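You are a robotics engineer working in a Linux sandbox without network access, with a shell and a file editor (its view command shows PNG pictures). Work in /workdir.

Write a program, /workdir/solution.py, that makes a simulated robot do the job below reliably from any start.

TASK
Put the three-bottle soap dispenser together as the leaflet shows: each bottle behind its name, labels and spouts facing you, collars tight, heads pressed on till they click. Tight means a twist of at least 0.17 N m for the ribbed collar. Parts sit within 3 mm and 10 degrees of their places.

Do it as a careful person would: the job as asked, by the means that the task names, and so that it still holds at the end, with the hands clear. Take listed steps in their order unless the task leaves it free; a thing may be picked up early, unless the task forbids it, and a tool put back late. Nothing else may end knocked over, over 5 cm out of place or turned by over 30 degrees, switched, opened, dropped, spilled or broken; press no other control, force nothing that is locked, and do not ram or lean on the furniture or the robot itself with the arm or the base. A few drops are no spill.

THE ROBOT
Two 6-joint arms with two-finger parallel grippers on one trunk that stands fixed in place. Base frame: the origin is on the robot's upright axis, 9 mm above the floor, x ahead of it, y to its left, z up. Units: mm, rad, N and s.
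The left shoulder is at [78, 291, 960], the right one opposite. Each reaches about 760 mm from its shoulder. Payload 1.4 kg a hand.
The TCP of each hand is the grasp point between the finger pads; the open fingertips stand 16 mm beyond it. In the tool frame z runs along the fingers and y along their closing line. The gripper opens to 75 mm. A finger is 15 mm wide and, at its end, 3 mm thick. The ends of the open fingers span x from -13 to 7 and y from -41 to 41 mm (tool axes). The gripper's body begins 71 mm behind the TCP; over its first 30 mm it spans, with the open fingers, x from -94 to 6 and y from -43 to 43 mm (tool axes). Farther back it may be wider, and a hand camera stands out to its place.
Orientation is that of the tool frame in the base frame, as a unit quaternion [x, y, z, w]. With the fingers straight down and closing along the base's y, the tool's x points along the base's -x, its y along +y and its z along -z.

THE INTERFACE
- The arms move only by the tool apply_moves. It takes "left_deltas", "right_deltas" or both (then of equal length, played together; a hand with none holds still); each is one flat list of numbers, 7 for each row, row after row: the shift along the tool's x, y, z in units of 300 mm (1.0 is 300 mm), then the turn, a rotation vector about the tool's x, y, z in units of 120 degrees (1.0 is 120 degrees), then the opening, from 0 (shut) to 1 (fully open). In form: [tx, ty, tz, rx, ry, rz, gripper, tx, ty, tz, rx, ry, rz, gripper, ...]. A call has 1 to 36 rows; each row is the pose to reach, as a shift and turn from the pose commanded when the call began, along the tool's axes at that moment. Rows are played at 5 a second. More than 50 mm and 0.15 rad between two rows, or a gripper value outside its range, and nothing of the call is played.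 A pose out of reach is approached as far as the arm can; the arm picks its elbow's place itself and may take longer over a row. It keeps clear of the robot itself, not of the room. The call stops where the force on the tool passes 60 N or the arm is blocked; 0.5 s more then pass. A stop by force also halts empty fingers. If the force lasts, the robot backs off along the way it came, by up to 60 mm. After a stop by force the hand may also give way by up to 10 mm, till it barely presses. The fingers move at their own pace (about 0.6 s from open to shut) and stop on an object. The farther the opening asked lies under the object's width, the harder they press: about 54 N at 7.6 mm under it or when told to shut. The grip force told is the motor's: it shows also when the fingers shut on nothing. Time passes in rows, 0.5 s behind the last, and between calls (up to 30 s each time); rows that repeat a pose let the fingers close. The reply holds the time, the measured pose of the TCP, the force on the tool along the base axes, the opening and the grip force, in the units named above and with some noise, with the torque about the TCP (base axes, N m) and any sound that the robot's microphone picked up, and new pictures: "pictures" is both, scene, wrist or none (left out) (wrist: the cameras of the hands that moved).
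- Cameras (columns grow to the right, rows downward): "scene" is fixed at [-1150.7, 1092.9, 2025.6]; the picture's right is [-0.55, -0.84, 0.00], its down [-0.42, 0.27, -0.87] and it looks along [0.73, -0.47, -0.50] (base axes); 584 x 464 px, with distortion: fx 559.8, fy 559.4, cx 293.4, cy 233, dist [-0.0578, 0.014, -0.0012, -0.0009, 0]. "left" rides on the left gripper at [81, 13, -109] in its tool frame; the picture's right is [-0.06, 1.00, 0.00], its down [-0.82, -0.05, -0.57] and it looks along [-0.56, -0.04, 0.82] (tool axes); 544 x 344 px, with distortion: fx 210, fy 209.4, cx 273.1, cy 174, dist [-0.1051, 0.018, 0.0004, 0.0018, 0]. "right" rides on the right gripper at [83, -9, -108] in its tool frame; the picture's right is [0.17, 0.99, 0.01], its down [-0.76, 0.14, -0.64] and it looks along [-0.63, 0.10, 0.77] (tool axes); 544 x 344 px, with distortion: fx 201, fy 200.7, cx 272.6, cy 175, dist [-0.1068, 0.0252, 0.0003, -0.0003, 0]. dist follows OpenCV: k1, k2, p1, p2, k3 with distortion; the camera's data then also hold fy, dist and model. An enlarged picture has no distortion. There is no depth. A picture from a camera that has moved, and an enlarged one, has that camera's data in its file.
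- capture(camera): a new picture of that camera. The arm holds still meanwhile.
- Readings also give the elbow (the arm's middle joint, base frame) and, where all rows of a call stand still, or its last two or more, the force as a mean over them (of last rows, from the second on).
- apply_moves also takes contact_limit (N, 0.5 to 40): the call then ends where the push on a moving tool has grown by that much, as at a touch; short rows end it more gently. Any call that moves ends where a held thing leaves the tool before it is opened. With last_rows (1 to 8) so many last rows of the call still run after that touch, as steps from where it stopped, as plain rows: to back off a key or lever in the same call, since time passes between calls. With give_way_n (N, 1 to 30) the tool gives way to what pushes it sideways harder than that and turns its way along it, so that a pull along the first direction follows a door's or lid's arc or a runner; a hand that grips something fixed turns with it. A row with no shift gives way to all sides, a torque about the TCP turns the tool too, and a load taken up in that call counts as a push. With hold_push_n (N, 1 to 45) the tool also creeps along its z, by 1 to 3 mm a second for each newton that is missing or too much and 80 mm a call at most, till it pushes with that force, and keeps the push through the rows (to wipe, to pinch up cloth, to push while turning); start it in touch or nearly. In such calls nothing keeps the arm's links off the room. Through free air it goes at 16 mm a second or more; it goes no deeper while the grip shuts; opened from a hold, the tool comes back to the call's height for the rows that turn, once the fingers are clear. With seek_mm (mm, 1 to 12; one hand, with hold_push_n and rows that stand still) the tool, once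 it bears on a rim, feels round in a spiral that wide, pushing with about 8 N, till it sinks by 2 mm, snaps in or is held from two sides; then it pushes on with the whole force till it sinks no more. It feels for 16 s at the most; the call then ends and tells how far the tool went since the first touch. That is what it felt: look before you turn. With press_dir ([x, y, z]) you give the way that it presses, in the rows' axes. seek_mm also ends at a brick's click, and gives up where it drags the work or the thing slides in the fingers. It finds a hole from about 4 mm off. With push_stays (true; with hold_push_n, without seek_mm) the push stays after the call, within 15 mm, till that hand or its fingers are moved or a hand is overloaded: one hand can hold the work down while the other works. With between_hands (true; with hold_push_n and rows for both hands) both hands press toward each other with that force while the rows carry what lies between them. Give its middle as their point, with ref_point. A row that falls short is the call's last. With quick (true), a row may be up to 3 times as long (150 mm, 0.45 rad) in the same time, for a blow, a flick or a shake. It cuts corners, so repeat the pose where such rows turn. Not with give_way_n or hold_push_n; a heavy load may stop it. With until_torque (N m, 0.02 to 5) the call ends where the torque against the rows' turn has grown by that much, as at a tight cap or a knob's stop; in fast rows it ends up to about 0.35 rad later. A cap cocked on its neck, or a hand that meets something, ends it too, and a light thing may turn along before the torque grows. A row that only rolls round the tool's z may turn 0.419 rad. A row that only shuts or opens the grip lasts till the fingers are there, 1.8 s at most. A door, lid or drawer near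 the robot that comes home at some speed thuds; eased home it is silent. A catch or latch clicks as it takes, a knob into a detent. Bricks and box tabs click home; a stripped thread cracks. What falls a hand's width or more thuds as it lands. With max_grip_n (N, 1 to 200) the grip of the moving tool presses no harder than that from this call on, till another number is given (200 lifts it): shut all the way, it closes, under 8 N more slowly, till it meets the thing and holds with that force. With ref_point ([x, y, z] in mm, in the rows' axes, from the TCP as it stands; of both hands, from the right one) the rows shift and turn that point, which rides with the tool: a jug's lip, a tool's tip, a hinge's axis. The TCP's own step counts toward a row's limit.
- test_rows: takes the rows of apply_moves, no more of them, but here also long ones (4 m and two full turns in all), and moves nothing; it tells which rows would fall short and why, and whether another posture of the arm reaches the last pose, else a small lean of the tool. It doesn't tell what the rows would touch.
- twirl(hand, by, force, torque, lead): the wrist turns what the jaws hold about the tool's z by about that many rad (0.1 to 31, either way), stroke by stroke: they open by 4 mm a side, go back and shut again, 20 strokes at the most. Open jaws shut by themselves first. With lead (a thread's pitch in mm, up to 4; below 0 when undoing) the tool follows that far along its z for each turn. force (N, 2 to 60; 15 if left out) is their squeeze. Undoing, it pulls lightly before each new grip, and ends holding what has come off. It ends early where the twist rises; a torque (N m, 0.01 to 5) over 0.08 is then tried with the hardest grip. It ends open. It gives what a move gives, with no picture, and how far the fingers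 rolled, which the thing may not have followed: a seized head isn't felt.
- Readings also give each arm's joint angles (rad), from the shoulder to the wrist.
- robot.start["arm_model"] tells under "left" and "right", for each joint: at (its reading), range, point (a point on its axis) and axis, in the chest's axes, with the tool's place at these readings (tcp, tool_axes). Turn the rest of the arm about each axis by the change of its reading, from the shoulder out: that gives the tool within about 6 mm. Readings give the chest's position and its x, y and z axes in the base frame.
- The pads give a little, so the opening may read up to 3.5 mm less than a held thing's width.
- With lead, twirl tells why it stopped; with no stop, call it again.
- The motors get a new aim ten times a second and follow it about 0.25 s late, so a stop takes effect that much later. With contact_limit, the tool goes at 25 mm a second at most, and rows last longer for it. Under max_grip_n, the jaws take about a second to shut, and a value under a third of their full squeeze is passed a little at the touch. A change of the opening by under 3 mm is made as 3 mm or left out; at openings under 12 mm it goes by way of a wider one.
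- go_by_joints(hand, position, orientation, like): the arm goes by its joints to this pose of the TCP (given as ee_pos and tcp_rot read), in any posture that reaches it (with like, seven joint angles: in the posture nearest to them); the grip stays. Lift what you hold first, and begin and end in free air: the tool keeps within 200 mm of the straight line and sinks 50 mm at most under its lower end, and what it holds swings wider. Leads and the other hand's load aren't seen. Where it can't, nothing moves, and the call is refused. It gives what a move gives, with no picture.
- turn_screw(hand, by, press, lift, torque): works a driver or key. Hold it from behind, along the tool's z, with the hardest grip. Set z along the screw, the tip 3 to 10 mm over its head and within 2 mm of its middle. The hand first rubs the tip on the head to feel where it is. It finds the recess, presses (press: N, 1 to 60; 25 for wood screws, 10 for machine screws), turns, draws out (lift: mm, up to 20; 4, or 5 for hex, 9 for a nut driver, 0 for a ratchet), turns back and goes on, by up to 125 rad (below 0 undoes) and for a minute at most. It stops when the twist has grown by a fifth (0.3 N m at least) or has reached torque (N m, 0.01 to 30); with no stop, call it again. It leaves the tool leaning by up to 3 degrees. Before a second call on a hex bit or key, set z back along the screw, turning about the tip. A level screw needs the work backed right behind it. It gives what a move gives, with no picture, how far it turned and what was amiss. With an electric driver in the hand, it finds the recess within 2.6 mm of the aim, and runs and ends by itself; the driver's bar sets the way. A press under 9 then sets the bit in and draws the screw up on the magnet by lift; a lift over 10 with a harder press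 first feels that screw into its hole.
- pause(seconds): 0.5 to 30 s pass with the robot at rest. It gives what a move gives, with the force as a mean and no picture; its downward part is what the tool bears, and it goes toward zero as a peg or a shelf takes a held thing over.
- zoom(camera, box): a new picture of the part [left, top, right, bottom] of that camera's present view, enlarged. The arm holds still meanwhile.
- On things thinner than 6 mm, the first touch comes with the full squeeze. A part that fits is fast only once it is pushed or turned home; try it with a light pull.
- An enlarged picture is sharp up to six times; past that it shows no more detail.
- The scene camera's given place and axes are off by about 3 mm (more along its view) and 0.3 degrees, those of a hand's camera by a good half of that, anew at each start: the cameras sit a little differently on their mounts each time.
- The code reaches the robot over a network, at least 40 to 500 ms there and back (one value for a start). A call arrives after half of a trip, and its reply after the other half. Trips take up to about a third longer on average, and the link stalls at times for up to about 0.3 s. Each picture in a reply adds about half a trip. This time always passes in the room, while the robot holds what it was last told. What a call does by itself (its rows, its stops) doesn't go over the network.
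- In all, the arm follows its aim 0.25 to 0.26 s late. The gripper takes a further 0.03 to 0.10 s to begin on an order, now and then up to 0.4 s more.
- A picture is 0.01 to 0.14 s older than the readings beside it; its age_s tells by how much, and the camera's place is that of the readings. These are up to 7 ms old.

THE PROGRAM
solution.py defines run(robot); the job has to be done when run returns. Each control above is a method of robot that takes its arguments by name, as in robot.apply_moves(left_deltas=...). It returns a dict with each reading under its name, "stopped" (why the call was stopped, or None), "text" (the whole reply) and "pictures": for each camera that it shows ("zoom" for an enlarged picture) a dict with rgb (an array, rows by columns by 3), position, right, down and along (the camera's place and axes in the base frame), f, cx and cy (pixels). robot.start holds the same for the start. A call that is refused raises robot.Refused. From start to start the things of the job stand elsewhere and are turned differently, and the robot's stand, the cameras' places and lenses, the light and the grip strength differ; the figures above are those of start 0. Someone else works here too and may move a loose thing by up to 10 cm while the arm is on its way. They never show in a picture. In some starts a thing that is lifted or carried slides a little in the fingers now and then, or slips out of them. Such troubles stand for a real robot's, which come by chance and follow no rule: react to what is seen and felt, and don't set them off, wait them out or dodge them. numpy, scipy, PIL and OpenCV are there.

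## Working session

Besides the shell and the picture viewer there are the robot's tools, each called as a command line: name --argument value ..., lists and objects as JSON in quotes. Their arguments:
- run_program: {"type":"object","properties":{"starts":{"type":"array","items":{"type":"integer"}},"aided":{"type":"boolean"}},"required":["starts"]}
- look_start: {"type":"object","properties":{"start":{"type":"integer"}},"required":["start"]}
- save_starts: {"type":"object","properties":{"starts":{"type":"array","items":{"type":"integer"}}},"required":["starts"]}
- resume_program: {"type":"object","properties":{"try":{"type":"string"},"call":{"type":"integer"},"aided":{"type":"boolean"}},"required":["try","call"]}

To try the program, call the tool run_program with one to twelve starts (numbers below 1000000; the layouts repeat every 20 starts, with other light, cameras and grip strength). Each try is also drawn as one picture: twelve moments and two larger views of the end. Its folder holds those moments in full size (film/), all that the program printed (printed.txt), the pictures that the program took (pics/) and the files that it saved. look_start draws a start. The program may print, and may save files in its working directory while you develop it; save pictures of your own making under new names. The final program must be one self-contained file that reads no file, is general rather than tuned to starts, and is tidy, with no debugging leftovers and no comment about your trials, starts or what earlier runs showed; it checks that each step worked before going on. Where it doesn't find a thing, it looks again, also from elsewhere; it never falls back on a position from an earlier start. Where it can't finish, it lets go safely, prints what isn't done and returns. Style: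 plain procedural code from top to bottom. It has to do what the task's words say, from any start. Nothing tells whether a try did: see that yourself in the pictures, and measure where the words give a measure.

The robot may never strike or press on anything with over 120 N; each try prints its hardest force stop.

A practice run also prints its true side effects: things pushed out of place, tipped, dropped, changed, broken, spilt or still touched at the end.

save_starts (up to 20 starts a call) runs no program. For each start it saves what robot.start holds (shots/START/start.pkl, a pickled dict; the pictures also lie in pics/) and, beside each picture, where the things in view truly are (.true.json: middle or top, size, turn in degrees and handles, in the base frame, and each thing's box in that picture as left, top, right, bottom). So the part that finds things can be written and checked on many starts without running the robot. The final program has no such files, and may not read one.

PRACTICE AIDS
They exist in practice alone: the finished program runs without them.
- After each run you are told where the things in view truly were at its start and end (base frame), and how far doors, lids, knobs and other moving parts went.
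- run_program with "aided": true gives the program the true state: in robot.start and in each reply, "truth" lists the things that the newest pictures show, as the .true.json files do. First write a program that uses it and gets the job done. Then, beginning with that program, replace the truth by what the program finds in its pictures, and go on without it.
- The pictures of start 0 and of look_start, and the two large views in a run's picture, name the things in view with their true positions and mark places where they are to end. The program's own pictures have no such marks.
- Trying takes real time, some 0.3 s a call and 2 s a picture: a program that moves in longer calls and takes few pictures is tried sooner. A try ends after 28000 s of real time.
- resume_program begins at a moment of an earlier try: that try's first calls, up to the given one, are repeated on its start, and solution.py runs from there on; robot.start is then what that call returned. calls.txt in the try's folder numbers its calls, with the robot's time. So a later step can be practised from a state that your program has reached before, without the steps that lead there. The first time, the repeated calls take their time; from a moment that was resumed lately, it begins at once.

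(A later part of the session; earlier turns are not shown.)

```bash
cd /workdir && cat dev/see.py dev/stock.py
```

```text
# For each kind of part: points inside it, its usual colours against the mat's (see tint) with their spreads,
# the step in which it is searched for, and the turn after which it looks the same.
CORE = {
    "bottle": [(x, y, z) for x in (-18, 18) for y in (-18, 18) for z in range(8, 100, 12)],
    "plate": [(x, y, 5) for x in range(-100, 101, 20) for y in (-16, 16)],
    "stem": [(0, 0, z) for z in range(75, 136, 3)],
    "collar": [(12 * np.cos(a), 12 * np.sin(a), 16) for a in np.arange(12) * np.pi / 6],
    "head": [(7 * np.cos(a), 7 * np.sin(a), z) for a in np.arange(6) * np.pi / 3 for z in (4, 16)],
}
TINTS = {
    "bottle": [((-0.2, -0.1, -0.22), (0.4, 0.07, 0.1)), ((0.4, 0.13, -0.05), (0.3, 0.06, 0.08)), ((-0.4, 0.45, -0.45), (0.4, 0.1, 0.22))],
    "plate": [((0.35, -0.12, 0.2), (0.25, 0.07, 0.06))],
    "stem": [((0.2, 0.14, -0.05), (0.45, 0.07, 0.09))],
    "collar": [((0.55, 0.08, 0.05), (0.25, 0.05, 0.05))],
    "head": [((-0.6, 0.12, 0), (0.4, 0.06, 0.07))],
}
SEARCH_STEP = {"bottle": 5.0, "plate": 6.0, "stem": 3.0, "collar": 3.0, "head": 3.5}
TURN_ALIKE = {"bottle": np.pi / 2, "plate": np.pi, "stem": 0.0, "collar": 0.0, "head": 2 * np.pi}


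def zoom(camera, view, pixels):
    """An enlarged picture of the part of a view that holds these pixels."""
    size = np.array(view["rgb"].shape[1::-1], float)
    pixels = np.clip(pixels, 0, size)
    half = size * np.clip((np.ptp(pixels, axis=0) / size).max() + 0.06, 1 / 6, 0.7) / 2
    middle = np.clip((pixels.min(0) + pixels.max(0)) / 2, half, size - half)
    return call("zoom", camera=camera, box=[int(value) for value in (*(middle - half), *(middle + half))])["pictures"]["zoom"]


def enlarge(view, points):
    return make_view(zoom(view["camera"], view, project(view, points)), view["camera"], view["T"])


def look(hand, *places):
    """A wide view from a hand and an enlarged one of each set of points, with the camera's pose measured."""
    arm = ARMS[hand]
    views = [make_view(call("capture", camera=hand)["pictures"][hand], hand, hand_pose(hand, mount=arm["mount"]))]
    views += [enlarge(views[0], points) for points in places]
    arm["placed"] = locate_hand(hand, views)
    return views


def where(thing):
    return hand_pose(thing["hand"]) @ thing["grip"] if thing.get("hand") else thing["T"]


def of_kind(kind):
    return [thing for thing in THINGS if thing["kind"] == kind]


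def centre(kind, T):
    return apply(T, np.mean(CORE[kind], 0))


def extent(kind, *poses):
    return np.vstack([part_balls(kind, T)[:, :3] for T in poses])


def part_jobs(thing, views, poses):
    others = standing(thing) + in_hands(thing)
    return [{"view": view, "shapes": SHAPES[thing["kind"]], "others": others, "slack": 0.15, "poses": lambda x, view=view: (view["T"], poses(x))}
            for view in views]


def nudged(T, frame, x):
    """A pose shifted and turned along the axes of a frame."""
    return frame @ shifted(EYE, x) @ inv(frame) @ T


def colour(view, points, others):
    """The logarithm of the usual colour at those of the points that are in sight, or None."""
    seen = in_sight(view, points, others)
    return np.log(np.median(sample(view["rgb"], project(view, points[seen])), 0) + 5.0) if seen.sum() > 3 else None


def tint(view, thing, T):
    """A part's colour against the mat's: brightness, red over green, and blue over green."""
    mat = colour(view, np.array([(x, y, 0.0) for x in range(-420, 421, 20) for y in range(-150, 151, 20)]), standing())
    own = colour(view, apply(T, CORE[thing["kind"]]), standing(thing))
    if mat is None or own is None:
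        return None
    red, green, blue = own - mat
    return np.array([green, red - green, blue - green])


def strangeness(view, thing, T):
    """How far a part's colour is from any that its kind has, in standard deviations."""
    seen = tint(view, thing, T)
    return 2.0 if seen is None else min(np.linalg.norm((seen - mean) / sigma) for mean, sigma in TINTS[thing["kind"]])


def edge_maps(view, reach):
    """For eight directions, how much each pixel is near an edge that faces that way and no other."""
    dx, dy = (cv2.Sobel(view["tone"], -1, k, 1 - k) / 8 for k in (1, 0))
    slopes = np.array([np.linalg.norm(np.cos(a) * dx + np.sin(a) * dy, axis=2) for a in np.arange(8, dtype=np.float32) * np.pi / 8])
    slopes = np.maximum(slopes - 1.5 * np.roll(slopes, 4, 0), 0) ** 2
    size = 2 * max(int(round(reach)), 1) + 1
    maps = np.array([cv2.blur(cv2.dilate(slope / (slope + 6.0), np.ones((size, size), np.uint8)), (3, 3)) for slope in slopes])
    return maps - 0.5 * np.roll(maps, 4, 0)


def search(view, thing, rest, middle, reach):
    """The poses at which a view shows most of a part's edges. It lies as in rest, but shifted and turned."""
    kind, others, step = thing["kind"], standing(thing) + in_hands(thing), SEARCH_STEP[thing["kind"]]
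    radius = np.linalg.norm(extent(kind, rest)[:, :2], axis=1).max()
    period = TURN_ALIKE[kind] if abs(rest[2, 2]) > 0.99 else 2 * np.pi
    yaws = spread(0, period, 2.2 * step / radius)
    offsets = np.array([(x, y, 0) for x in spread(-45, 45, step) for y in spread(-45, 45, step)])
    maps = edge_maps(view, 0.5 * step * view["f"] / np.linalg.norm(view["T"][:3, 3] - [*middle, 0]))
    limit = np.array(view["mask"].shape[::-1]) - 1
    peaks = []
    for x in spread(middle[0] - reach[0], middle[0] + reach[0], 80):
        for y in spread(middle[1] - reach[1], middle[1] + reach[1], 80):
            places = offsets + [x, y, 0]
            places = places[in_sight(view, places + centre(kind, rest) * [0, 0, 1], others if kind != "stem" else ())]
            for yaw in yaws if len(places) else ():
                T = pose(rot(2, yaw), (x, y, 0)) @ rest
                eye = apply(inv(T), view["T"][:3, 3])
                edges = [np.concatenate(column) for column in zip(*[shape_edges(shape, eye, 2.5 * step) for shape in SHAPES[kind]])]
                edges = [column[~hidden([(SHAPES[kind], EYE)], eye, edges[0])] for column in edges]
                across = edge_pixels(view, inv(view["T"]) @ T, edges)[1]
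                facings = np.round(np.arctan2(across[:, 1], across[:, 0]) * 8 / np.pi).astype(int) % 8
                pixels = project(view, places[:, None] + apply(T, edges[0]) - [x, y, 0]).round().astype(int)
                column, row = np.moveaxis(np.clip(pixels, 0, limit), -1, 0)
                scores = np.where((pixels >= 0).all(-1) & (pixels <= limit).all(-1) & (view["mask"][row, column] == 0), maps[facings, row, column], 0.2).mean(1)
                peaks += [(scores[k], pose(rot(2, yaw), places[k]) @ rest) for k in strongest(scores, places, 25, 3)]
    if not peaks:
        return []
    scores, poses = map(np.array, zip(*peaks))
    return [poses[k] for k in strongest(scores, poses[:, :3, 3], 2.5 * step, 12) if scores[k] > 0.2]


def strongest(scores, places, apart, count):
    """The numbers of the best scores whose places lie so far apart."""
    chosen = []
    while len(chosen) < count and scores.max() > -np.inf:
        chosen.append(scores.argmax())
        scores = np.where(np.linalg.norm(places - places[chosen[-1]], axis=1) < apart, -np.inf, scores)
    return chosen


def fit_part(jobs, sigma, x=None):
    """Like fit, but on the wide views first, as they reach farther."""
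    wide = [job for job in jobs if job["view"].get("dist") is not None]
    camera, T = wide[0]["poses"](np.zeros(len(sigma)))
    pixels = max(sigma[:3]) * wide[0]["view"]["f"] / np.linalg.norm(camera[:3, 3] - T[:3, 3])
    result = fit(wide, sigma, [reach for reach in (16, 8, 4) if reach < 2.5 * pixels] + [3, 2], x)
    return result if len(wide) == len(jobs) else fit(jobs, sigma, [8, 4, 2], result[0])


def match(thing, views, T, doubt, free=False):
    """Fits a part near a pose to the views, with its height and tilt if free. Gives its pose and how well it fits, from 0 to 1."""
    kind, upright = thing["kind"], abs(T[2, 2]) > 0.9
    sway = 0.04 if free or (kind == "stem" and upright) else 0.002
    sigma = [doubt, doubt, 4 if free else 0.7, sway, sway, 1e-4 if upright and not TURN_ALIKE[kind] else doubt / 25]
    frame = pose(p=centre(kind, T))
    x, _, found = fit_part(part_jobs(thing, views, lambda x: nudged(T, frame, x)), sigma)
    T = nudged(T, frame, x)
    return T, found[:, 0].sum() / (found[:, 1].sum() + 6.0) - 0.08 * max(strangeness(views[0], thing, T) - 2, 0)


def shown(view, thing, T):
    """How much of a part at this pose a view would show."""
    return in_sight(view, apply(T, CORE[thing["kind"]]), standing(thing) + in_hands(thing)).mean()


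def lettering(view, T):
    """Whether a bottle at this pose shows a row of letters where its name should be: 3 if so, -1 if not, 0 if not in sight."""
    grid = apply(T, [[(x, -25, z) for x in range(-10, 11)] for z in np.arange(64, 80.1, 0.5)])
    pixels = project(view, grid)
    detail = np.linalg.svd([(pixels[0, -1] - pixels[0, 0]) / 20, (pixels[-1, 0] - pixels[0, 0]) / 16])[1].min()
    slant = unit(grid[0, 0] - view["T"][:3, 3]) @ T[:3, 1]
    if detail < 0.45 or slant < 0.25 or not in_sight(view, grid[::4, ::4].reshape(-1, 3), standing() + in_hands()).all():
        return 0
    grey = cv2.GaussianBlur(np.log(sample(view["rgb"], pixels).mean(2) + 8), (0, 0), 1)
    above, below = grey[7:-7] - grey[14:], grey[7:-7] - grey[:-14]
    return 3 if max(np.median(np.minimum(sign * above, sign * below), 1).max() for sign in (-1, 1)) > 0.07 else -1


def read_labels(views):
    """Gathers what the views tell of each bottle's four faces, and turns its frame so that the label is in front."""
    turns = [pose(rot(2, k * np.pi / 2)) for k in range(4)]
    for thing in of_kind("bottle"):
        signs = thing.get("signs", 0) + np.array([sum(lettering(view, where(thing) @ turn) for view in views) for turn in turns])
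        thing["signs"] = np.roll(signs, -signs.argmax())
        thing.update({key: thing[key] @ turns[signs.argmax()] for key in ("T", "grip") if key in thing})


def pad_frame(thing):
    """A frame between the pads that hold a part: y along the closing line and x level."""
    tool = hand_pose(thing["hand"])
    y = tool[:3, 1]
    x = unit(np.cross(y, [0, 0, 1]))
    return pose(np.array([x, y, np.cross(x, y)]).T, apply(tool, PAD / scale()))


def measure_grip(thing, points):
    """Measures with both cameras how a part sits in the hand and where the hand is. Gives the views."""
    hand = thing["hand"]
    own, far = look(hand, points), look(other(hand), points)
    far = far if ARMS[other(hand)]["placed"] else []
    camera, L, gain = camera_doubt(hand)
    T, frame = where(thing), pad_frame(thing)
    for view in own:
        view["T"] = camera
    jobs = part_jobs(thing, own, lambda x: nudged(T, frame, x))
    jobs += part_jobs(thing, far, lambda x: shifted(camera, L @ x[6:]) @ inv(camera) @ nudged(T, frame, x))
    sigma, fits = np.array([2.5, 1, 2.5, 0.02, 0.06, 0.05] + [1] * 6), []
    for slide, swing in ((0, 0), (-6, 0), (-3, 0.15), (-3, -0.15), (-12, 0)):
        fits.append(fit_part(jobs, sigma, np.r_[0, 0, slide, 0, swing, np.zeros(7)]))
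        if share(fits[-1][2][:2]) > 0.65:
            break
    x, information, found = max(fits, key=lambda entry: share(entry[2]))
    note('  grip', x[:6] * [1, 1, 1, 57, 57, 57], 'cam', x[6:], found.tolist(), len(fits), ARMS[hand]["placed"])  #dev
    if share(found[:2]) < 0.35:
        raise Failed(f"the {thing['kind']} isn't seen in the hand")
    STATE["theta"] += gain @ x[6:]
    STATE["spread"] -= gain @ (np.eye(6) - inv(information + np.diag(sigma ** -2))[6:, 6:]) @ gain.T
    thing["grip"] = thing["grip"] @ inv(T) @ nudged(T, frame, x)
    for view in own:
        view["T"] = hand_pose(hand, mount=ARMS[hand]["mount"])
    tell(thing)  #dev
    return own + far


# The parts in the leaflet's order, and the ways in which each may be found lying.
COUNTS = {"bottle": 3, "plate": 1, "stem": 3, "collar": 3, "head": 3}
RESTS = {
    "bottle": [EYE],
    "plate": [pose(p=(0, 0, 12))],
    "stem": [pose(p=(0, 0, 5))] + [pose(rot(2, a) @ rot(0, 0.1), (0, 0, 109)) @ pose(p=(0, 0, -105)) for a in np.arange(6) * np.pi / 3],
    "collar": [EYE],
    "head": [EYE],
}


def begin():
    """Calibrates the hands' cameras and finds the kit."""
    pictures = STATE["robot"].start["pictures"]
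    for hand, arm in ARMS.items():
        view = make_view(pictures[hand])
        tips = to_pixels(view, apply(inv(camera_pose(view)) @ arm["read"], [(-5, -40, 0), (-5, 40, 0)]))
        calibrate_mount(hand, [pictures[hand]] + [zoom(hand, view, tip + [(-70, -45), (70, 45)]) for tip in tips])
    if find_kit(make_view(pictures["scene"]), camera_pose(pictures["scene"]), (4, 0.006)):
        return
    for swing in (0.0, 0.6):
        for hand, arm in ARMS.items():
            play(hand, [np.array([-swing * SIDE[hand], 0, 1.4, 1.3, 0, 0])])
            scene, picture = (call("capture", camera=camera)["pictures"][camera] for camera in ("scene", hand))
            if find_kit(make_view(scene), camera_pose(scene), (4, 0.006)) or find_kit(make_view(picture, hand), true_pose(hand) @ arm["mount"], (8, 0.07)):
                return
    raise Failed("the kit isn't found")


def inspect(point, penalty):
    """A wide view of a point from the nearer hand, from a direction for which the penalty is low. None if the view can't be placed."""
    hand = "left" if to_base(pose(p=point))[1, 3] > 60 * np.sign(point[0]) else "right"
    if np.linalg.norm((hand_pose(other(hand))[:3, 3] - point)[:2]) < 330:
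        park(other(hand))
    travel(hand, viewpoint(hand, point, (300, 350, 400), penalty=penalty), opening=80)
    view = look(hand)[0]
    note('inspect', hand, point, view["T"][:3, 3], ARMS[hand]["placed"])  #dev
    return view if ARMS[hand]["placed"] else None


def missing():
    return [kind for kind, count in COUNTS.items() if len(of_kind(kind)) < count]


def lose(thing):
    STATE["lost"] = where(thing)[:2, 3]
    THINGS[:] = [known for known in THINGS if known is not thing]
    note('LOST', thing["kind"], STATE["lost"])  #dev


def discover(view, kind, rests, middle):
    """Adds the parts of a kind that a view shows round a place and that an enlarged picture bears out."""
    probe = {"kind": kind}
    guesses = [match(probe, [view], T, 4) for rest in rests for T in search(view, probe, rest, middle, (200, 200))]
    for T, quality in sorted(guesses, key=lambda guess: -guess[1])[:8]:
        room = gaps(T, np.c_[CORE[kind], np.zeros(len(CORE[kind]))], [entry for entry in standing()[1:] if entry[0] is not RACK or kind != "stem"])
        if kind in missing() and quality > 0.35 and room.min() > 0 and shown(view, probe, T) > (0.35 if kind == "stem" else 0.7):
            views = [view, enlarge(view, extent(kind, T))]
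            T, close = match(probe, views, T, 2)
            note('  candidate', kind, p6(T), 'quality %.2f %.2f' % (quality, close), tint(views[0], probe, T))  #dev
            if close > 0.5:
                THINGS.append({"kind": kind, "T": T, "tint": tint(view, probe, T)})
                read_labels(views[1:])
                tell(THINGS[-1])  #dev


def take_stock(kind=None):
    """Looks over the mat from one place after another till no part is missing, or none of this kind."""
    spots = [(-280, 0), (290, -70), (290, 150), (-280, 130), (-280, -110), (380, 60), (200, 60), (0, -100), (0, 100), (-420, 0), (420, -150)]
    lost = STATE.pop("lost", None)
    if lost is not None:
        spots = [lost, lost + [60, -60], lost + [-60, 40]] + sorted(spots, key=lambda spot: np.linalg.norm(spot - lost))
    for number, spot in enumerate(spots):
        if not missing() or (number > 3 and kind and kind not in missing()):
            return
        view = inspect(np.array([*spot, 40.0]), lambda eyes: -3 * unit(eyes)[:, 2])
        for wanted in missing() if view else ():
            discover(view, wanted, RESTS[wanted][:1 if lost is None and number < 4 else None], spot)


def check_stock(view):
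    """Forgets the loose parts that a view doesn't show where they were."""
    for thing in [thing for thing in THINGS if "seat" not in thing and not thing.get("hand")]:
        T = thing["T"]
        if np.linalg.norm(view["T"][:3, 3] - T[:3, 3]) < 400 and shown(view, thing, T) > 0.9 and match(thing, [view], T, 3)[1] < 0.4:
            if match(thing, [view, enlarge(view, extent(thing["kind"], T))], T, 3)[1] < 0.4:
                lose(thing)
                raise Failed(f"a {thing['kind']} has been moved")


def find_label(thing):
    """Looks at a bottle from other sides till it is clear which face bears the label."""
    for attempt in range(5):
        unseen = np.flatnonzero(thing["signs"] == thing["signs"][0])
        if len(unseen) == 1:
            return
        normals = np.array([thing["T"][:3, :3] @ rot(2, k * np.pi / 2 + 0.3 * attempt * (-1) ** attempt) @ [0, -1, 0] for k in unseen])
        view = inspect(apply(thing["T"], (0, 0, 70)), lambda eyes: -8 * np.clip(unit(eyes) @ normals.T, 0, 0.5).sum(1) - 2 * unit(eyes)[:, 2])
        if view:
            views = [view, enlarge(view, extent("bottle", thing["T"]))]
            find_again(thing, views, 4)
            read_labels(views)
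            note('  signs', thing["signs"]); tell(thing)  #dev


def find_again(thing, views, doubt):
    T, quality = match(thing, views, thing["T"], doubt)
    note('  again', thing["kind"], between(thing["T"], T) * [1, 1, 1, 57, 57, 57], 'quality %.2f' % quality)  #dev
    if quality < 0.42:
        lose(thing)
        raise Failed(f"the {thing['kind']} isn't where it was")
    thing["T"] = T


def read_tags():
    """How red each seat's name tag is. A tag has the colour of the bottle that bears its name."""
    tags = [np.array([(x + dx, -30, z) for dx in range(-25, 26, 2) for z in range(26, 37, 2)], float) for x in SEATS]
    for x in (0, -80, 80):
        view = inspect(np.array([x, -30.0, 30]), lambda eyes: 6 * np.maximum(unit(eyes)[:, 1], -0.6))
        if view:
            close = enlarge(view, np.vstack(tags))
            colours = [colour(close, points, standing()) for points in tags]
            if all(seen is not None for seen in colours):
                redness = np.array([red - green for red, green, _ in colours])
                note('tags', redness, np.array(colours)[:, 1], [thing["tint"] for thing in of_kind("bottle")])  #dev
                if np.diff(np.sort(redness)).min() > 0.08:
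                    return redness
    raise Failed("the name tags can't be told apart")
```

```bash
cd /workdir && cat dev/work.py dev/fasten.py dev/main.py
```

```text
# The height at which a part meets the dispenser, those at which it may catch on its way down, and the one at which it rests.
ENTRY = {"bottle": 48.0, "plate": 136.2, "stem": 136.2, "collar": 169.2, "head": 169.2}
LEDGES = {"bottle": [48.0], "plate": [136.2, 130.0], "stem": [62.0], "collar": [144.5], "head": [169.6]}
HOME = {"bottle": 14.4, "plate": 114.4, "stem": 31.2, "collar": 136.3, "head": 158.0}


def at_height(T, z):
    return raised(T, z - T[2, 3])


def watch(hand, point, tools):
    """Puts a hand where it sees a point from the front while the other hand works at these poses."""
    busy = [joints_for(other(hand), raised(tool, rise)) for tool in tools for rise in (0, 130)]

    def penalty(eyes):
        across, back, up = unit(eyes) @ tools[-1][:3, 1], unit(eyes)[:, 1], unit(eyes)[:, 2]
        return np.linalg.norm(eyes, axis=1) / 200 - 1.5 * np.abs(across) + 2 * (up - 0.5) ** 2 + 8 * np.maximum(back + 0.5, 0)

    travel(hand, viewpoint(hand, point, (280, 350, 420, 500, 600, 700), busy, penalty), opening=80)


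def take(thing, plan):
    """Finds a part again from above it and from round it, grips it and lifts it."""
    hand, kind = plan["hand"], thing["kind"]
    planned = thing["T"]
    travel(hand, raised(planned @ plan["tool"], 45), opening=plan["opening"])
    for doubt in (5, 2):
        views = look(hand, extent(kind, thing["T"]))
        find_again(thing, views, doubt)
        check_stock(views[0])
        tool = thing["T"] @ plan["tool"]
        if np.linalg.norm(between(planned, thing["T"]) / ([12] * 3 + [0.25] * 3)) > 1:
            raise Failed(f"the {kind} lies differently")
        miss = between(hand_pose(hand), tool)
        note('  miss', miss * [1, 1, 1, 57, 57, 57], ARMS[hand]["placed"])  #dev
        if np.linalg.norm(miss[:3]) > 1.5:
            above = raised(tool, max(-0.7 * miss[2], 0))
            settle(hand, tool, straight(hand, above) + straight(hand, tool, start=above))
    squeeze(hand, 0)
    width = ARMS[hand]["width"] / scale()
    note('  closed', round(width, 1), STATE["robot"].last[hand + "_finger_force"], p6(inv(hand_pose(hand)) @ tool))  #dev
    if not plan["width"] - 5 < width < plan["width"] + 3:
        raise Failed(f"the {kind} isn't gripped")
    thing.update(hand=hand, grip=inv(hand_pose(hand)) @ thing["T"], width=width)
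    ARMS[hand]["doubt"] = 1.0
    play(hand, straight(hand, raised(hand_pose(hand), LIFT[kind])))


def let_go(thing, T):
    """Leaves a part at this pose and draws the hand away upward."""
    hand = thing.pop("hand")
    thing["T"] = T
    play(hand, [ARMS[hand]["q"]] * 2)
    squeeze(hand, thing["width"] + 14)
    ARMS[hand]["doubt"] = 1.0
    play(hand, straight(hand, raised(hand_pose(hand), 45)))


def set_down(thing, T):
    hand = thing["hand"]
    settle(hand, raised(T, 3) @ inv(thing["grip"]))
    play(hand, straight(hand, raised(T, -2) @ inv(thing["grip"]), 2))
    let_go(thing, at_height(pose(T[:3, :3], where(thing)[:3, 3]), T[2, 3]))


def fetch(thing, goal):
    """Brings a part over its goal, by way of a resting place if need be. Gives the goal as it is to be turned, and the views of it."""
    kind = thing["kind"]
    for _ in range(4):
        plan = plan_move(thing, goal)
        hand, to = plan["hand"], plan["to"]
        note('PLAN', kind, hand, 'cost %.2f lean %.1f' % (plan["cost"], plan["lean"]), plan["last"], p6(thing["T"]), p6(to))  #dev
        if not np.isfinite(plan["cost"]):
            break
        watch(other(hand), to[:3, 3] * [1, 1, 0] + [0, 0, min(ENTRY[kind], 130) if plan["last"] else to[2, 3]], [thing["T"] @ plan["tool"], to @ plan["tool"]])
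        take(thing, plan)
        over = at_height(to, ENTRY[kind] + 15) if plan["last"] else raised(to, 20)
        travel(hand, over @ inv(thing["grip"]))
        views = measure_grip(thing, extent(kind, over, raised(to, -25 if kind == "head" else 0)))
        if plan["last"]:
            return to, views
        set_down(thing, to)
        thing["rests"] = thing.get("rests", 0) + 1
    raise Failed(f"no way is found to move the {kind}")


def feel(thing, goal, radius):
    """Rubs the held part to and fro across its goal under a light push."""
    hand, here = thing["hand"], at_height(goal, where(thing)[2, 3])
    k, heading = np.arange(14), STATE["dice"].uniform(0, 2 * np.pi)
    sway = radius * np.sin(0.9 * k)
    steps = np.c_[sway * np.cos(heading + 0.25 * k), sway * np.sin(heading + 0.25 * k), np.zeros((14, 3)), 0.008 * radius * np.sin(1.4 * k)]
    path = joints_for(hand, np.array([shifted(here, step) @ inv(thing["grip"]) for step in steps]))
    tremor = 2.2 * FRICTION * STATE["dice"].choice([-1, 1], 6) * (-1.0) ** k[:, None]
    play(hand, list(np.vstack([path + tremor, quiver(path[0])[4:]]) + bearing(hand, path[0], here[:3, 3], 2.0)))


def sink(thing, goal, ledge, passed):
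    """Lowers the held part to a height and pushes it lightly past another. Where it catches, it feels about or comes down anew."""
    hand = thing["hand"]
    for attempt in range(10):
        aim = at_height(pose(p=(*STATE["dice"].normal(0, 0.1 * attempt, 2), 0)) @ goal, ledge - 1.5)
        if attempt:
            settle(hand, at_height(aim, max(where(thing)[2, 3], ledge) + 3) @ inv(thing["grip"]))
            note('  hover', between(goal, where(thing)) * [1, 1, 1, 57, 57, 57])  #dev
        path = straight(hand, aim @ inv(thing["grip"]), max(1.5, (where(thing)[2, 3] - ledge) / 12))
        push = bearing(hand, path[-1], aim[:3, 3], 2.5)
        play(hand, path + [path[-1] + push * part for part in (0.3, 0.6, 1)])
        note('  down', ledge, between(at_height(goal, ledge), where(thing)) * [1, 1, 1, 57, 57, 57], ARMS[hand]["force"])  #dev
        if where(thing)[2, 3] > passed:
            feel(thing, aim, 1.5 + attempt % 3)
            note('  felt', ledge, between(at_height(goal, ledge), where(thing)) * [1, 1, 1, 57, 57, 57], ARMS[hand]["force"])  #dev
        if where(thing)[2, 3] <= passed and np.linalg.norm(between(goal, where(thing))[:2]) < 6:
            return
        if attempt % 3 == 1:
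            settle(hand, at_height(goal, max(where(thing)[2, 3], ledge) + 3) @ inv(thing["grip"]))
            measure_grip(thing, extent(thing["kind"], where(thing), goal))
    raise Failed(f"the {thing['kind']} doesn't go home")


def insert(thing, goal):
    kind, hand = thing["kind"], thing["hand"]
    over = at_height(goal, ENTRY[kind] + 3)
    for _ in range(3):
        settle(hand, over @ inv(thing["grip"]))
        note('  hover', between(over, where(thing)) * [1, 1, 1, 57, 57, 57])  #dev
        if np.linalg.norm(between(over, where(thing))[:3]) < 1.5:
            break
    for ledge in LEDGES[kind]:
        if where(thing)[2, 3] > ledge - 3:
            sink(thing, goal, ledge, ledge - 2.5)
    if kind != "head":
        sink(thing, goal, HOME[kind], HOME[kind] + 1.5)


def confirm(thing, hand, goal):
    """Checks with both cameras that a part sits at its goal."""
    points = extent(thing["kind"], goal, raised(goal, 10))
    views = look(hand, points)
    far = look(other(hand), points)
    T, quality = match(thing, views + (far if ARMS[other(hand)]["placed"] else []), goal, 2, free=True)
    miss = between(goal, T)
    note('CONFIRM', thing["kind"], miss * [1, 1, 1, 57, 57, 57], 'quality %.2f' % quality); tell(thing, T)  #dev
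    if quality < 0.35:
        lose(thing)
        raise Failed(f"the {thing['kind']} isn't seen at its place")
    if np.linalg.norm(centre(thing["kind"], T) - centre(thing["kind"], goal)) > 3.5 or np.linalg.norm(miss[3:]) > 0.12:
        thing["T"] = T
        raise Failed(f"the {thing['kind']} doesn't sit right")
    thing["T"] = goal


def stem_axis(seat, views):
    """Where the top of a seat's stem truly stands."""
    stem = next(thing for thing in of_kind("stem") if thing.get("seat") == seat)
    T, quality = match(stem, views, stem["T"], 1.5)
    note('  stem', apply(T, (0, 0, 130)), 'quality %.2f' % quality); tell(stem, T)  #dev
    if quality > 0.35 and np.linalg.norm(apply(T, (0, 0, 130))[:2] - [seat, 0]) < 4:
        stem["T"] = T
    return apply(stem["T"], (0, 0, 130))[:2]


# A collar's height when it is screwed home, its thread's pitch, and the twist asked of the arm, of which friction takes up to a third.
TIGHT_Z, LEAD, TWIST = 125.7, 3.0, 0.42


def plan_twist(thing):
    """The hand and the hold with which a collar is best screwed down, and the angle of one stroke."""
    tools, _ = holds("collar")
    plans = []
    for hand in ARMS:
        costs = worst = hold_costs(hand, thing, at_height(thing["T"], TIGHT_Z))
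        for span in range(1, 23):
            worst = np.maximum(worst, np.roll(costs, -span, 0))
            plans.append((worst.min() + 60 / span, hand, tools[np.unravel_index(worst.argmin(), worst.shape)], span * 2 * np.pi / len(tools)))
    cost, *plan = min(plans, key=lambda entry: entry[0])
    note('TWIST PLAN', cost, plan[0], 'lean', np.arccos(-plan[1][2, 2]), np.degrees(plan[2]))  #dev
    if not np.isfinite(cost):
        raise Failed("no way is found to turn the collar")
    return plan


def swing(hand, T, tool, start, end, push):
    """Joint angles that take a hold round the axis of a part at T, from one angle to another."""
    angles = np.linspace(start, end, int(abs(end - start) / 0.12) + 2)
    path = joints_for(hand, np.array([T @ pose(rot(2, angle)) @ tool for angle in angles]))
    return [q + FRICTION * np.tanh(step / 0.002) + bearing(hand, q, T[:3, 3], push) for q, step in zip(path[1:], np.diff(path, axis=0))]


def wrench(hand, point):
    """Grips a collar hard and twists it. Tells whether it stands the full twist without turning."""
    squeeze(hand, 0)
    still = 0
    for _ in range(12):
        before, q = hand_pose(hand), ARMS[hand]["q"]
        reply = play(hand, [q + bearing(hand, q, point, 3, TWIST)] * 3)
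        twist = -(reply[hand + "_ft_torque"] + np.cross(true_pose(hand)[:3, 3] - to_base(pose(p=point))[:3, 3], ARMS[hand]["force"]) / 1000)[2]
        note('  wrench', between(before, hand_pose(hand)) * [1, 1, 1, 1e3, 1e3, 1e3], 'twist %.2f' % twist, ARMS[hand]["width"], (ARMS[hand]["aim"] - ARMS[hand]["q"]) * 1000)  #dev
        still = still + 1 if between(before, hand_pose(hand))[5] > -0.01 and abs(twist) > 0.25 else 0
        if still == 2:
            return True
    return False


def tighten(thing):
    """Screws a collar down in strokes with a light grip, which slips once the collar is seated, and then twists it tight."""
    hand, tool, span = plan_twist(thing)
    top = pose(rot(2, span)) @ tool
    watch(other(hand), thing["T"][:3, 3], [thing["T"] @ pose(rot(2, part * span)) @ tool for part in (0, 1, 0.5)])
    travel(hand, raised(thing["T"] @ top, 45), opening=48)
    grip, seated = 12, False
    for stroke_number in range(int(36 / span) + 3):
        if stroke_number % 2 == 0 or seated:
            T, quality = match(thing, look(hand, extent("collar", thing["T"])), thing["T"], 1.0, free=True)
            note('  collar', T[:3, 3], 'expected', thing["T"][:3, 3], 'quality %.2f' % quality); tell(thing, T)  #dev
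            if quality > 0.4 and np.linalg.norm(T[:2, 3] - [thing["seat"], 0]) < 5:
                thing["T"] = pose(thing["T"][:3, :3], T[:3, 3])
        if np.linalg.norm(between(hand_pose(hand), thing["T"] @ top)[:3]) > 1.8:
            settle(hand, thing["T"] @ top)
        if seated:
            if wrench(hand, thing["T"][:3, 3]):
                break
            grip += 4
            play(hand, [ARMS[hand]["q"]] * 2)
            squeeze(hand, 42)
        squeeze(hand, 0, grip)
        angle, seated = span, False
        while angle > 0.01 and not seated:
            step = angle if thing["T"][2, 3] > TIGHT_Z + 3.5 else span / 3
            play(hand, swing(hand, thing["T"], tool, angle, angle - step, 2.5))
            angle -= step
            thing["T"] = at_height(thing["T"], max(thing["T"][2, 3] - LEAD * step / (2 * np.pi), TIGHT_Z))
            thing["turned"] = thing.get("turned", 0) + step
            drift = between(thing["T"], hand_pose(hand) @ inv(tool))
            seated = np.linalg.norm(drift[:2]) > 4 and thing["T"][2, 3] < TIGHT_Z + 2.5
            note('  stroke %.2f' % (thing["turned"] / 6.283), drift[:3], ARMS[hand]["width"], STATE["robot"].last[hand + "_finger_force"], STATE["robot"].last[hand + "_ft_torque"], (ARMS[hand]["aim"] - ARMS[hand]["q"])[4:] * 1000)  #dev
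        seated |= thing["turned"] > 2 * np.pi * (HOME["collar"] + 0.3 - TIGHT_Z) / LEAD
        play(hand, [ARMS[hand]["q"]])
        squeeze(hand, 48)
        settle(hand, thing["T"] @ top, swing(hand, thing["T"], tool, angle, span, 0))
    else:
        raise Failed("the collar doesn't get tight")
    thing.update(hand=hand, width=34)
    let_go(thing, thing["T"])
    confirm(thing, hand, at_height(thing["T"], TIGHT_Z))


def press(thing, goal):
    """Sets the held head on its stem and presses it, harder each time, till it clicks."""
    hand, clicks = thing["hand"], STATE["clicks"]
    insert(thing, goal)
    for force in (6, 10, 15, 21, 28, 36, 44, 52):
        if STATE["clicks"] == clicks and (where(thing)[2, 3] > ENTRY["head"] - 2 or np.linalg.norm(between(goal, where(thing))[:2]) > 4):
            play(hand, straight(hand, raised(hand_pose(hand), ENTRY["head"] + 5 - where(thing)[2, 3])))
            insert(thing, goal)
        if STATE["clicks"] == clicks:
            here = at_height(goal, where(thing)[2, 3])
            q = joints_for(hand, here @ inv(thing["grip"]))
            push = bearing(hand, q, here[:3, 3], 1.0)
            try:
                play(hand, [q + push * force / 2] + quiver(q + push * force)[4:] + [q + push * force / 2] + quiver(q + push)[4:])
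            except Failed:
                pass
            note('  press', force, between(goal, where(thing)) * [1, 1, 1, 57, 57, 57], ARMS[hand]["width"])  #dev
    if STATE["clicks"] == clicks:
        raise Failed("the head doesn't click")


def choose(kind, seat):
    """The part for a seat: of the bottles the one with its tag's colour, else the loose one that has given least trouble."""
    if kind == "bottle":
        if kind in missing():
            raise Failed("a bottle isn't found")
        if "tags" not in STATE:
            STATE["tags"] = read_tags()
        rank = (STATE["tags"] < STATE["tags"][SEATS.index(seat)]).sum()
        return sorted(of_kind(kind), key=lambda thing: thing["tint"][1])[rank]
    loose = [thing for thing in of_kind(kind) if "seat" not in thing]
    if not loose:
        raise Failed(f"a {kind} isn't found")
    return min(loose, key=lambda thing: (np.linalg.norm(thing["T"][:2, 3] - [seat, 0]) > 30, thing.get("tries", 0), -thing["T"][0, 3]))


def mount(kind, seat):
    """Puts one part in its place and fastens it."""
    thing = next((thing for thing in of_kind(kind) if thing.get("seat") == seat), None)
    if thing is None:
        take_stock(kind)
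        thing = choose(kind, seat)
        thing["tries"] = thing.get("tries", 0) + 1
        if kind == "bottle":
            find_label(thing)
        goal, views = fetch(thing, pose(p=(seat, 0, HOME[kind])))
        hand = thing["hand"]
        if kind in ("collar", "head"):
            goal[:2, 3] = stem_axis(seat, views)
        if kind == "bottle":
            read_labels(views[1::2])
            note('  signs', thing["signs"])  #dev
            if where(thing)[0, 0] < 0.7:
                raise Failed("the bottle's label isn't in front")
        (press if kind == "head" else insert)(thing, goal)
        let_go(thing, goal)
        confirm(thing, hand, goal)
        thing["seat"] = seat
    if kind == "collar":
        tighten(thing)
    thing["done"] = True


def free_hands():
    """Puts back what a hand still holds, and lifts empty hands off the work."""
    for attempt in range(3):
        try:
            for thing in [thing for thing in THINGS if thing.get("hand")]:
                hand, over = thing["hand"], raised(thing["T"], 0.9 * LIFT[thing["kind"]])
                squeeze(hand, 0)
                if ARMS[hand]["width"] < 3:
                    lose(thing)
                    continue
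                travel(hand, over @ inv(thing["grip"]))
                if attempt == 0:
                    measure_grip(thing, extent(thing["kind"], over))
                    settle(hand, over @ inv(thing["grip"]))
                set_down(thing, thing["T"])
            for hand, arm in ARMS.items():
                if gaps(hand_pose(hand), hand_balls(hand, arm["width"]), obstacles()).min() < 20:
                    play(hand, [arm["q"]])
                    squeeze(hand, arm["width"] / scale() + (14 if arm["opening"] == 0 else 0))
                    play(hand, straight(hand, raised(hand_pose(hand), 45)))
            return
        except Failed as trouble:
            print("While freeing the hands:", trouble)


def run(robot):
    robot = Logged(robot)  #dev
    reset(robot)
    steps = [(kind, seat) for kind in COUNTS for seat in ((0.0,) if kind == "plate" else SEATS[::-1])]
    failures = dict.fromkeys(steps, 0)

    def undone():
        return [(kind, seat) for kind, seat in steps if not any(thing.get("done") and thing["seat"] == seat for thing in of_kind(kind))]

    def name(step):
        return f"{('left', 'middle', 'right')[SEATS.index(step[1])]} {step[0]}"

    try:
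        begin()
        while undone() and failures[undone()[0]] < 6:
            step = undone()[0]
            checkpoint('STEP ' + name(step))  #dev
            try:
                mount(*step)
            except Failed as trouble:
                print(f"Trouble with the {name(step)}: {trouble}")
                note('TROUBLE', trouble)  #dev
                failures[step] += 1
                if sum(failures.values()) > 6: return  #dev
                free_hands()
        for hand in ARMS:
            park(hand)
    except Failed as trouble:
        print("Stopped:", trouble)
    print("Not done: " + ", ".join(map(name, undone())) if undone() else "The dispenser is put together.")
    note('END', undone())  #dev
```

View /workdir/start0/pics/000_scene.png

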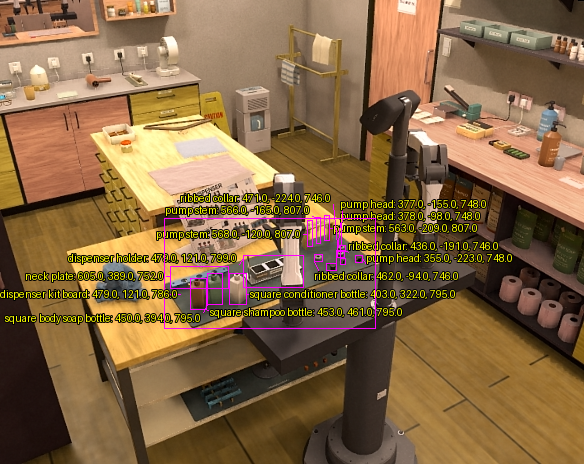

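```bash
cd /workdir && grep -n "CHECKPOINT" runs/014_start117/notes.txt; sed -n '/STEP right collar/,/STEP middle collar/p' runs/014_start117/notes.txt | cut -c1-200; sed -n '/STEP right head/,/STEP middle head/p' runs/014_start117/notes.txt | cut -c1-220
```

```text
1:[4 0s 2c 0.1m] CHECKPOINT STEP right bottle
60:[64 144s 31c 4.2m] CHECKPOINT STEP middle bottle
76:[90 201s 37c 5.8m] CHECKPOINT STEP left bottle
95:[118 271s 46c 7.9m] CHECKPOINT STEP middle plate
114:[148 341s 49c 10.4m] CHECKPOINT STEP right stem
128:[173 398s 54c 12.3m] CHECKPOINT STEP middle stem
142:[197 450s 57c 13.8m] CHECKPOINT STEP left stem
158:[224 513s 63c 15.5m] CHECKPOINT STEP right collar
201:[316 762s 75c 23.9m] CHECKPOINT STEP middle collar
241:[405 995s 84c 29.4m] CHECKPOINT STEP left collar
288:[503 1250s 93c 35.5m] CHECKPOINT STEP right head
307:[532 1323s 101c 37.3m] CHECKPOINT STEP middle head
326:[559 1387s 105c 38.9m] CHECKPOINT STEP left head
[224 513s 63c 15.5m] CHECKPOINT STEP right collar
[224 513s 64c 15.5m] PLAN collar left cost 2.12 lean 0.4 True [392.16  10.21  -0.12  -0.01   0.01  -0.  ] [ 68.    0.  136.3   0.    0.   40. ]
[228 530s 65c 15.7m]   again collar [ 0.46  0.22 -0.17 -0.01  0.   -0.  ] quality 0.69
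[228 530s 65c 15.7m]   miss [  1.56  -1.45 -46.45  -0.63  -0.4    0.17] True
[231 535s 65c 15.9m]   again collar [-0.07 -0.36  0.17 -0.02 -0.   -0.  ] quality 0.76
[231 535s 65c 15.9m]   miss [ 1.36 -1.47  0.54 -0.06 -0.34 -0.21] True
[233 542s 65c 16.0m]   closed 33.0 52.0 [ 0.97 -0.84 -1.72  0.14  0.2   0.02]
[239 550s 66c 16.3m]   grip [-0.34  0.81  0.07 -0.24  1.52 -0.18] cam [-0.21 -0.21  0.38  0.08 -0.02  0.07] [[32, 43], [115, 119], [2, 2], [19, 26]] 1 True
[239 550s 66c 16.3m]       true ribbed collar [ 68.06  -1.44 184.04 130.  ] tilt 0 ERR [ 0.59  0.78 -0.37] 
[239 550s 67c 16.3m]   stem [ 67.55   1.08 161.29] quality 0.76
[239 550s 67c 16.3m]       true pump stem [67.91  1.41 31.31 68.  ] tilt 0 ERR [-0.38  0.15 -0.02] 
[240 557s 67c 16.4m]   hover [-1.05  0.33 -0.42  0.03 -0.01  0.01]
[241 561s 67c 16.6m]   down 144.5 [ 0.5   0.84 -0.73  0.16 -0.15 -0.15] [-0.2  0.7  9.4]
[242 566s 67c 16.9m]   felt 144.5 [-1.06 -4.57 -4.95 -0.83  0.49 -0.12] [-0.2  0.1 -0.4]
[243 569s 67c 17.1m]   down 136.3 [-0.02 -0.6  -1.8  -0.23  0.18 -0.23] [ 1.2 -0.6  7.9]
[250 574s 68c 17.4m] CONFIRM collar [ 0.31 -1.05 -2.31 -0.86  0.1  -0.  ] quality 0.74
[250 574s 68c 17.4m]       true ribbed collar [ 67.99  -0.02 133.5  130.  ] tilt 0 ERR [-0.11  0.16  0.49] 
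[250 574s 68c 17.4m] TWIST PLAN 4.010973389228013 left lean 0.09999999999999945 210.00000000000003
[254 590s 69c 17.6m]   collar [ 67.29  -0.19 133.09] expected [ 67.55   1.08 136.3 ] quality 0.73
[254 590s 69c 17.6m]       true ribbed collar [ 67.99  -0.02 133.51 130.  ] tilt 0 ERR [-0.68 -0.03 -0.42] 
[257 605s 69c 18.2m]   stroke 0.58 [ 1.44 -1.91 -0.31] 32.8 14.5 [0.09, -0.15, 0.11] [-4.32 10.79]
[263 627s 69c 19.1m]   stroke 1.17 [ 0.35 -1.2   0.2 ] 33.0 14.5 [-0.04, -0.06, 0.08] [-3.98 11.49]
[269 640s 70c 19.4m]   collar [ 67.3   -0.31 129.65] expected [ 67.29  -0.19 129.59] quality 0.66
[269 640s 70c 19.4m]       true ribbed collar [ 67.99  -0.02 130.48  71.  ] tilt 0 ERR [-0.91 -0.21 -0.83] 
[271 652s 70c 19.9m]   stroke 1.75 [ 0.3  -1.72 -0.97] 33.0 14.5 [0.01, -0.09, 0.07] [-0.68  7.53]
[277 670s 70c 20.6m]   stroke 1.94 [ 1.43  0.   -0.36] 32.8 13.1 [0.02, 0.12, 0.1] [-3.06 12.92]
[278 673s 70c 20.8m]   stroke 2.14 [ 1.14 -0.84 -0.39] 32.8 13.6 [0.1, -0.11, 0.1] [-1.24  8.8 ]
[279 676s 70c 21.0m]   stroke 2.33 [ 0.54 -2.51 -0.26] 32.8 13.9 [-0.09, -0.07, 0.16] [-4.43  7.17]
[285 689s 70c 21.3m]   collar [ 67.69  -0.37 125.77] expected [ 67.3   -0.31 126.15] quality 0.70
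[285 689s 70c 21.3m]       true ribbed collar [ 67.99  -0.02 126.43  11.  ] tilt 0 ERR [-0.47 -0.18 -0.66] 
[288 700s 70c 21.6m]   stroke 2.53 [ 1.17  0.35 -0.01] 32.8 13.8 [0.0, 0.11, 0.09] [-0.04  6.94]
[289 703s 70c 21.8m]   stroke 2.72 [ 2.18 -1.14 -0.78] 32.8 14.0 [0.0, -0.02, 0.09] [ 3.03 13.53]
[290 707s 70c 22.0m]   stroke 2.92 [-1.58 -0.26 -1.49] 32.6 10.3 [0.04, -0.04, 0.24] [ 6.   21.32]
[296 725s 71c 22.6m]   stroke 3.11 [ 0.57  2.83 -2.81] 33.3 13.7 [0.07, 0.15, 0.33] [ 4.59 29.47]
[297 728s 71c 22.9m]   stroke 3.31 [-1.35 -3.06 -3.07] 33.0 13.2 [0.13, -0.04, 0.22] [ 5.95 15.44]
[298 732s 71c 23.0m]   stroke 3.50 [-4.25  1.82 -3.2 ] 32.6 11.5 [0.1, 0.01, 0.27] [14.66 17.89]
[304 744s 72c 23.3m]   collar [ 67.25  -0.52 125.01] expected [ 67.69  -0.37 125.7 ] quality 0.60
[304 744s 72c 23.3m]       true ribbed collar [  67.99   -0.02  125.42 -171.  ] tilt 0 ERR [-0.7  -0.34 -0.41] 
[307 754s 72c 23.5m]   wrench [  0.62  -0.69  -0.32  -1.82   0.75 -11.97] twist -0.38 32.1 [-2.82 10.08  9.77  1.29 -8.14 32.26]
[308 755s 72c 23.6m]   wrench [ 0.44 -0.23  0.   -0.65 -0.12 -2.66] twist -0.35 32.1 [-3.91 11.17  9.68  0.82 -8.44 40.49]
[309 757s 72c 23.7m]   wrench [-0.    0.04  0.06  0.53  0.16 -1.96] twist -0.40 32.1 [-5.16 11.93  9.03  1.68 -7.59 39.95]
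[316 762s 75c 23.9m] CONFIRM collar [ 0.39  0.3  -0.34 -0.21 -0.13 -0.  ] quality 0.69
[316 762s 75c 23.9m]       true ribbed collar [  67.99   -0.02  125.42 -171.  ] tilt 0 ERR [-0.37 -0.18 -0.06] 
[316 762s 75c 23.9m] CHECKPOINT STEP middle collar
[503 1250s 93c 35.5m] CHECKPOINT STEP right head
[503 1250s 95c 35.5m] PLAN head left cost 1.86 lean 0.3 True [ 393.47 -116.74   -0.08    0.      0.   -179.15] [ 68.   0. 158.   0.   0.   0.]
[508 1273s 95c 35.7m]   again head [-0.49 -2.18  0.   -0.01 -0.01  0.19] quality 0.76
[508 1273s 95c 35.7m]   miss [  3.94  -6.39 -40.81  -0.47  -0.63  -0.14] True
[511 1278s 96c 35.8m]   again head [ 0.09 -0.11 -0.09 -0.02 -0.01  0.14] quality 0.80
[511 1278s 96c 35.8m]   miss [-2.62  0.33 -2.9  -0.04  0.33  0.41] True
[513 1285s 96c 35.9m]   closed 24.6 51.9 [ 2.72 -0.35  1.74  0.05  0.08 -0.1 ]
[520 1298s 98c 36.3m]   grip [ 0.67  0.31  1.34 -0.02 -0.07 -0.24] cam [ 0.14  0.23  0.49  0.24  0.   -0.16] [[30, 42], [104, 132], [5, 7], [53, 55]] 1 True
[520 1298s 98c 36.3m]       true pump head [ 69.68  -0.2  184.72  -2.  ] tilt 0 ERR [ 0.03  0.4  -0.01] 1.5
[520 1298s 98c 36.3m]   stem [ 67.49   0.21 161.36] quality 0.70
[520 1298s 98c 36.3m]       true pump stem [67.29  0.66 31.39 67.  ] tilt 0 ERR [-0.53  0.35 -0.02] 
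[521 1306s 98c 36.5m]   hover [ 0.44 -0.08 -0.34 -0.05 -0.09  0.24]
[522 1308s 98c 36.6m]   down 169.6 [-0.47  0.13 -4.02 -0.14  0.09 -0.15] [0.7 0.8 2.7]
[523 1311s 98c 36.8m]   press 6 [-1.06 -0.52  5.67 -0.49  0.2   0.18] 24.3
[524 1314s 99c 36.9m]   press 10 [-1.21  0.03  4.39 -0.31  0.24  0.08] 24.1
[525 1318s 99c 37.1m] TEXT apply_moves ['heard: snap']
[525 1318s 99c 37.1m]   press 15 [-1.31 -1.03  0.68 -0.51  0.19  0.19] 24.1
[532 1323s 101c 37.3m] CONFIRM head [-1.27 -0.72  0.02 -0.01  0.7  -1.2 ] quality 0.69
[532 1323s 101c 37.3m]       true pump head [ 66.65  -0.34 158.44  -1.  ] tilt 0 ERR [-0.34 -0.17 -0.41] -0.2
[532 1323s 101c 37.3m] CHECKPOINT STEP middle head
```

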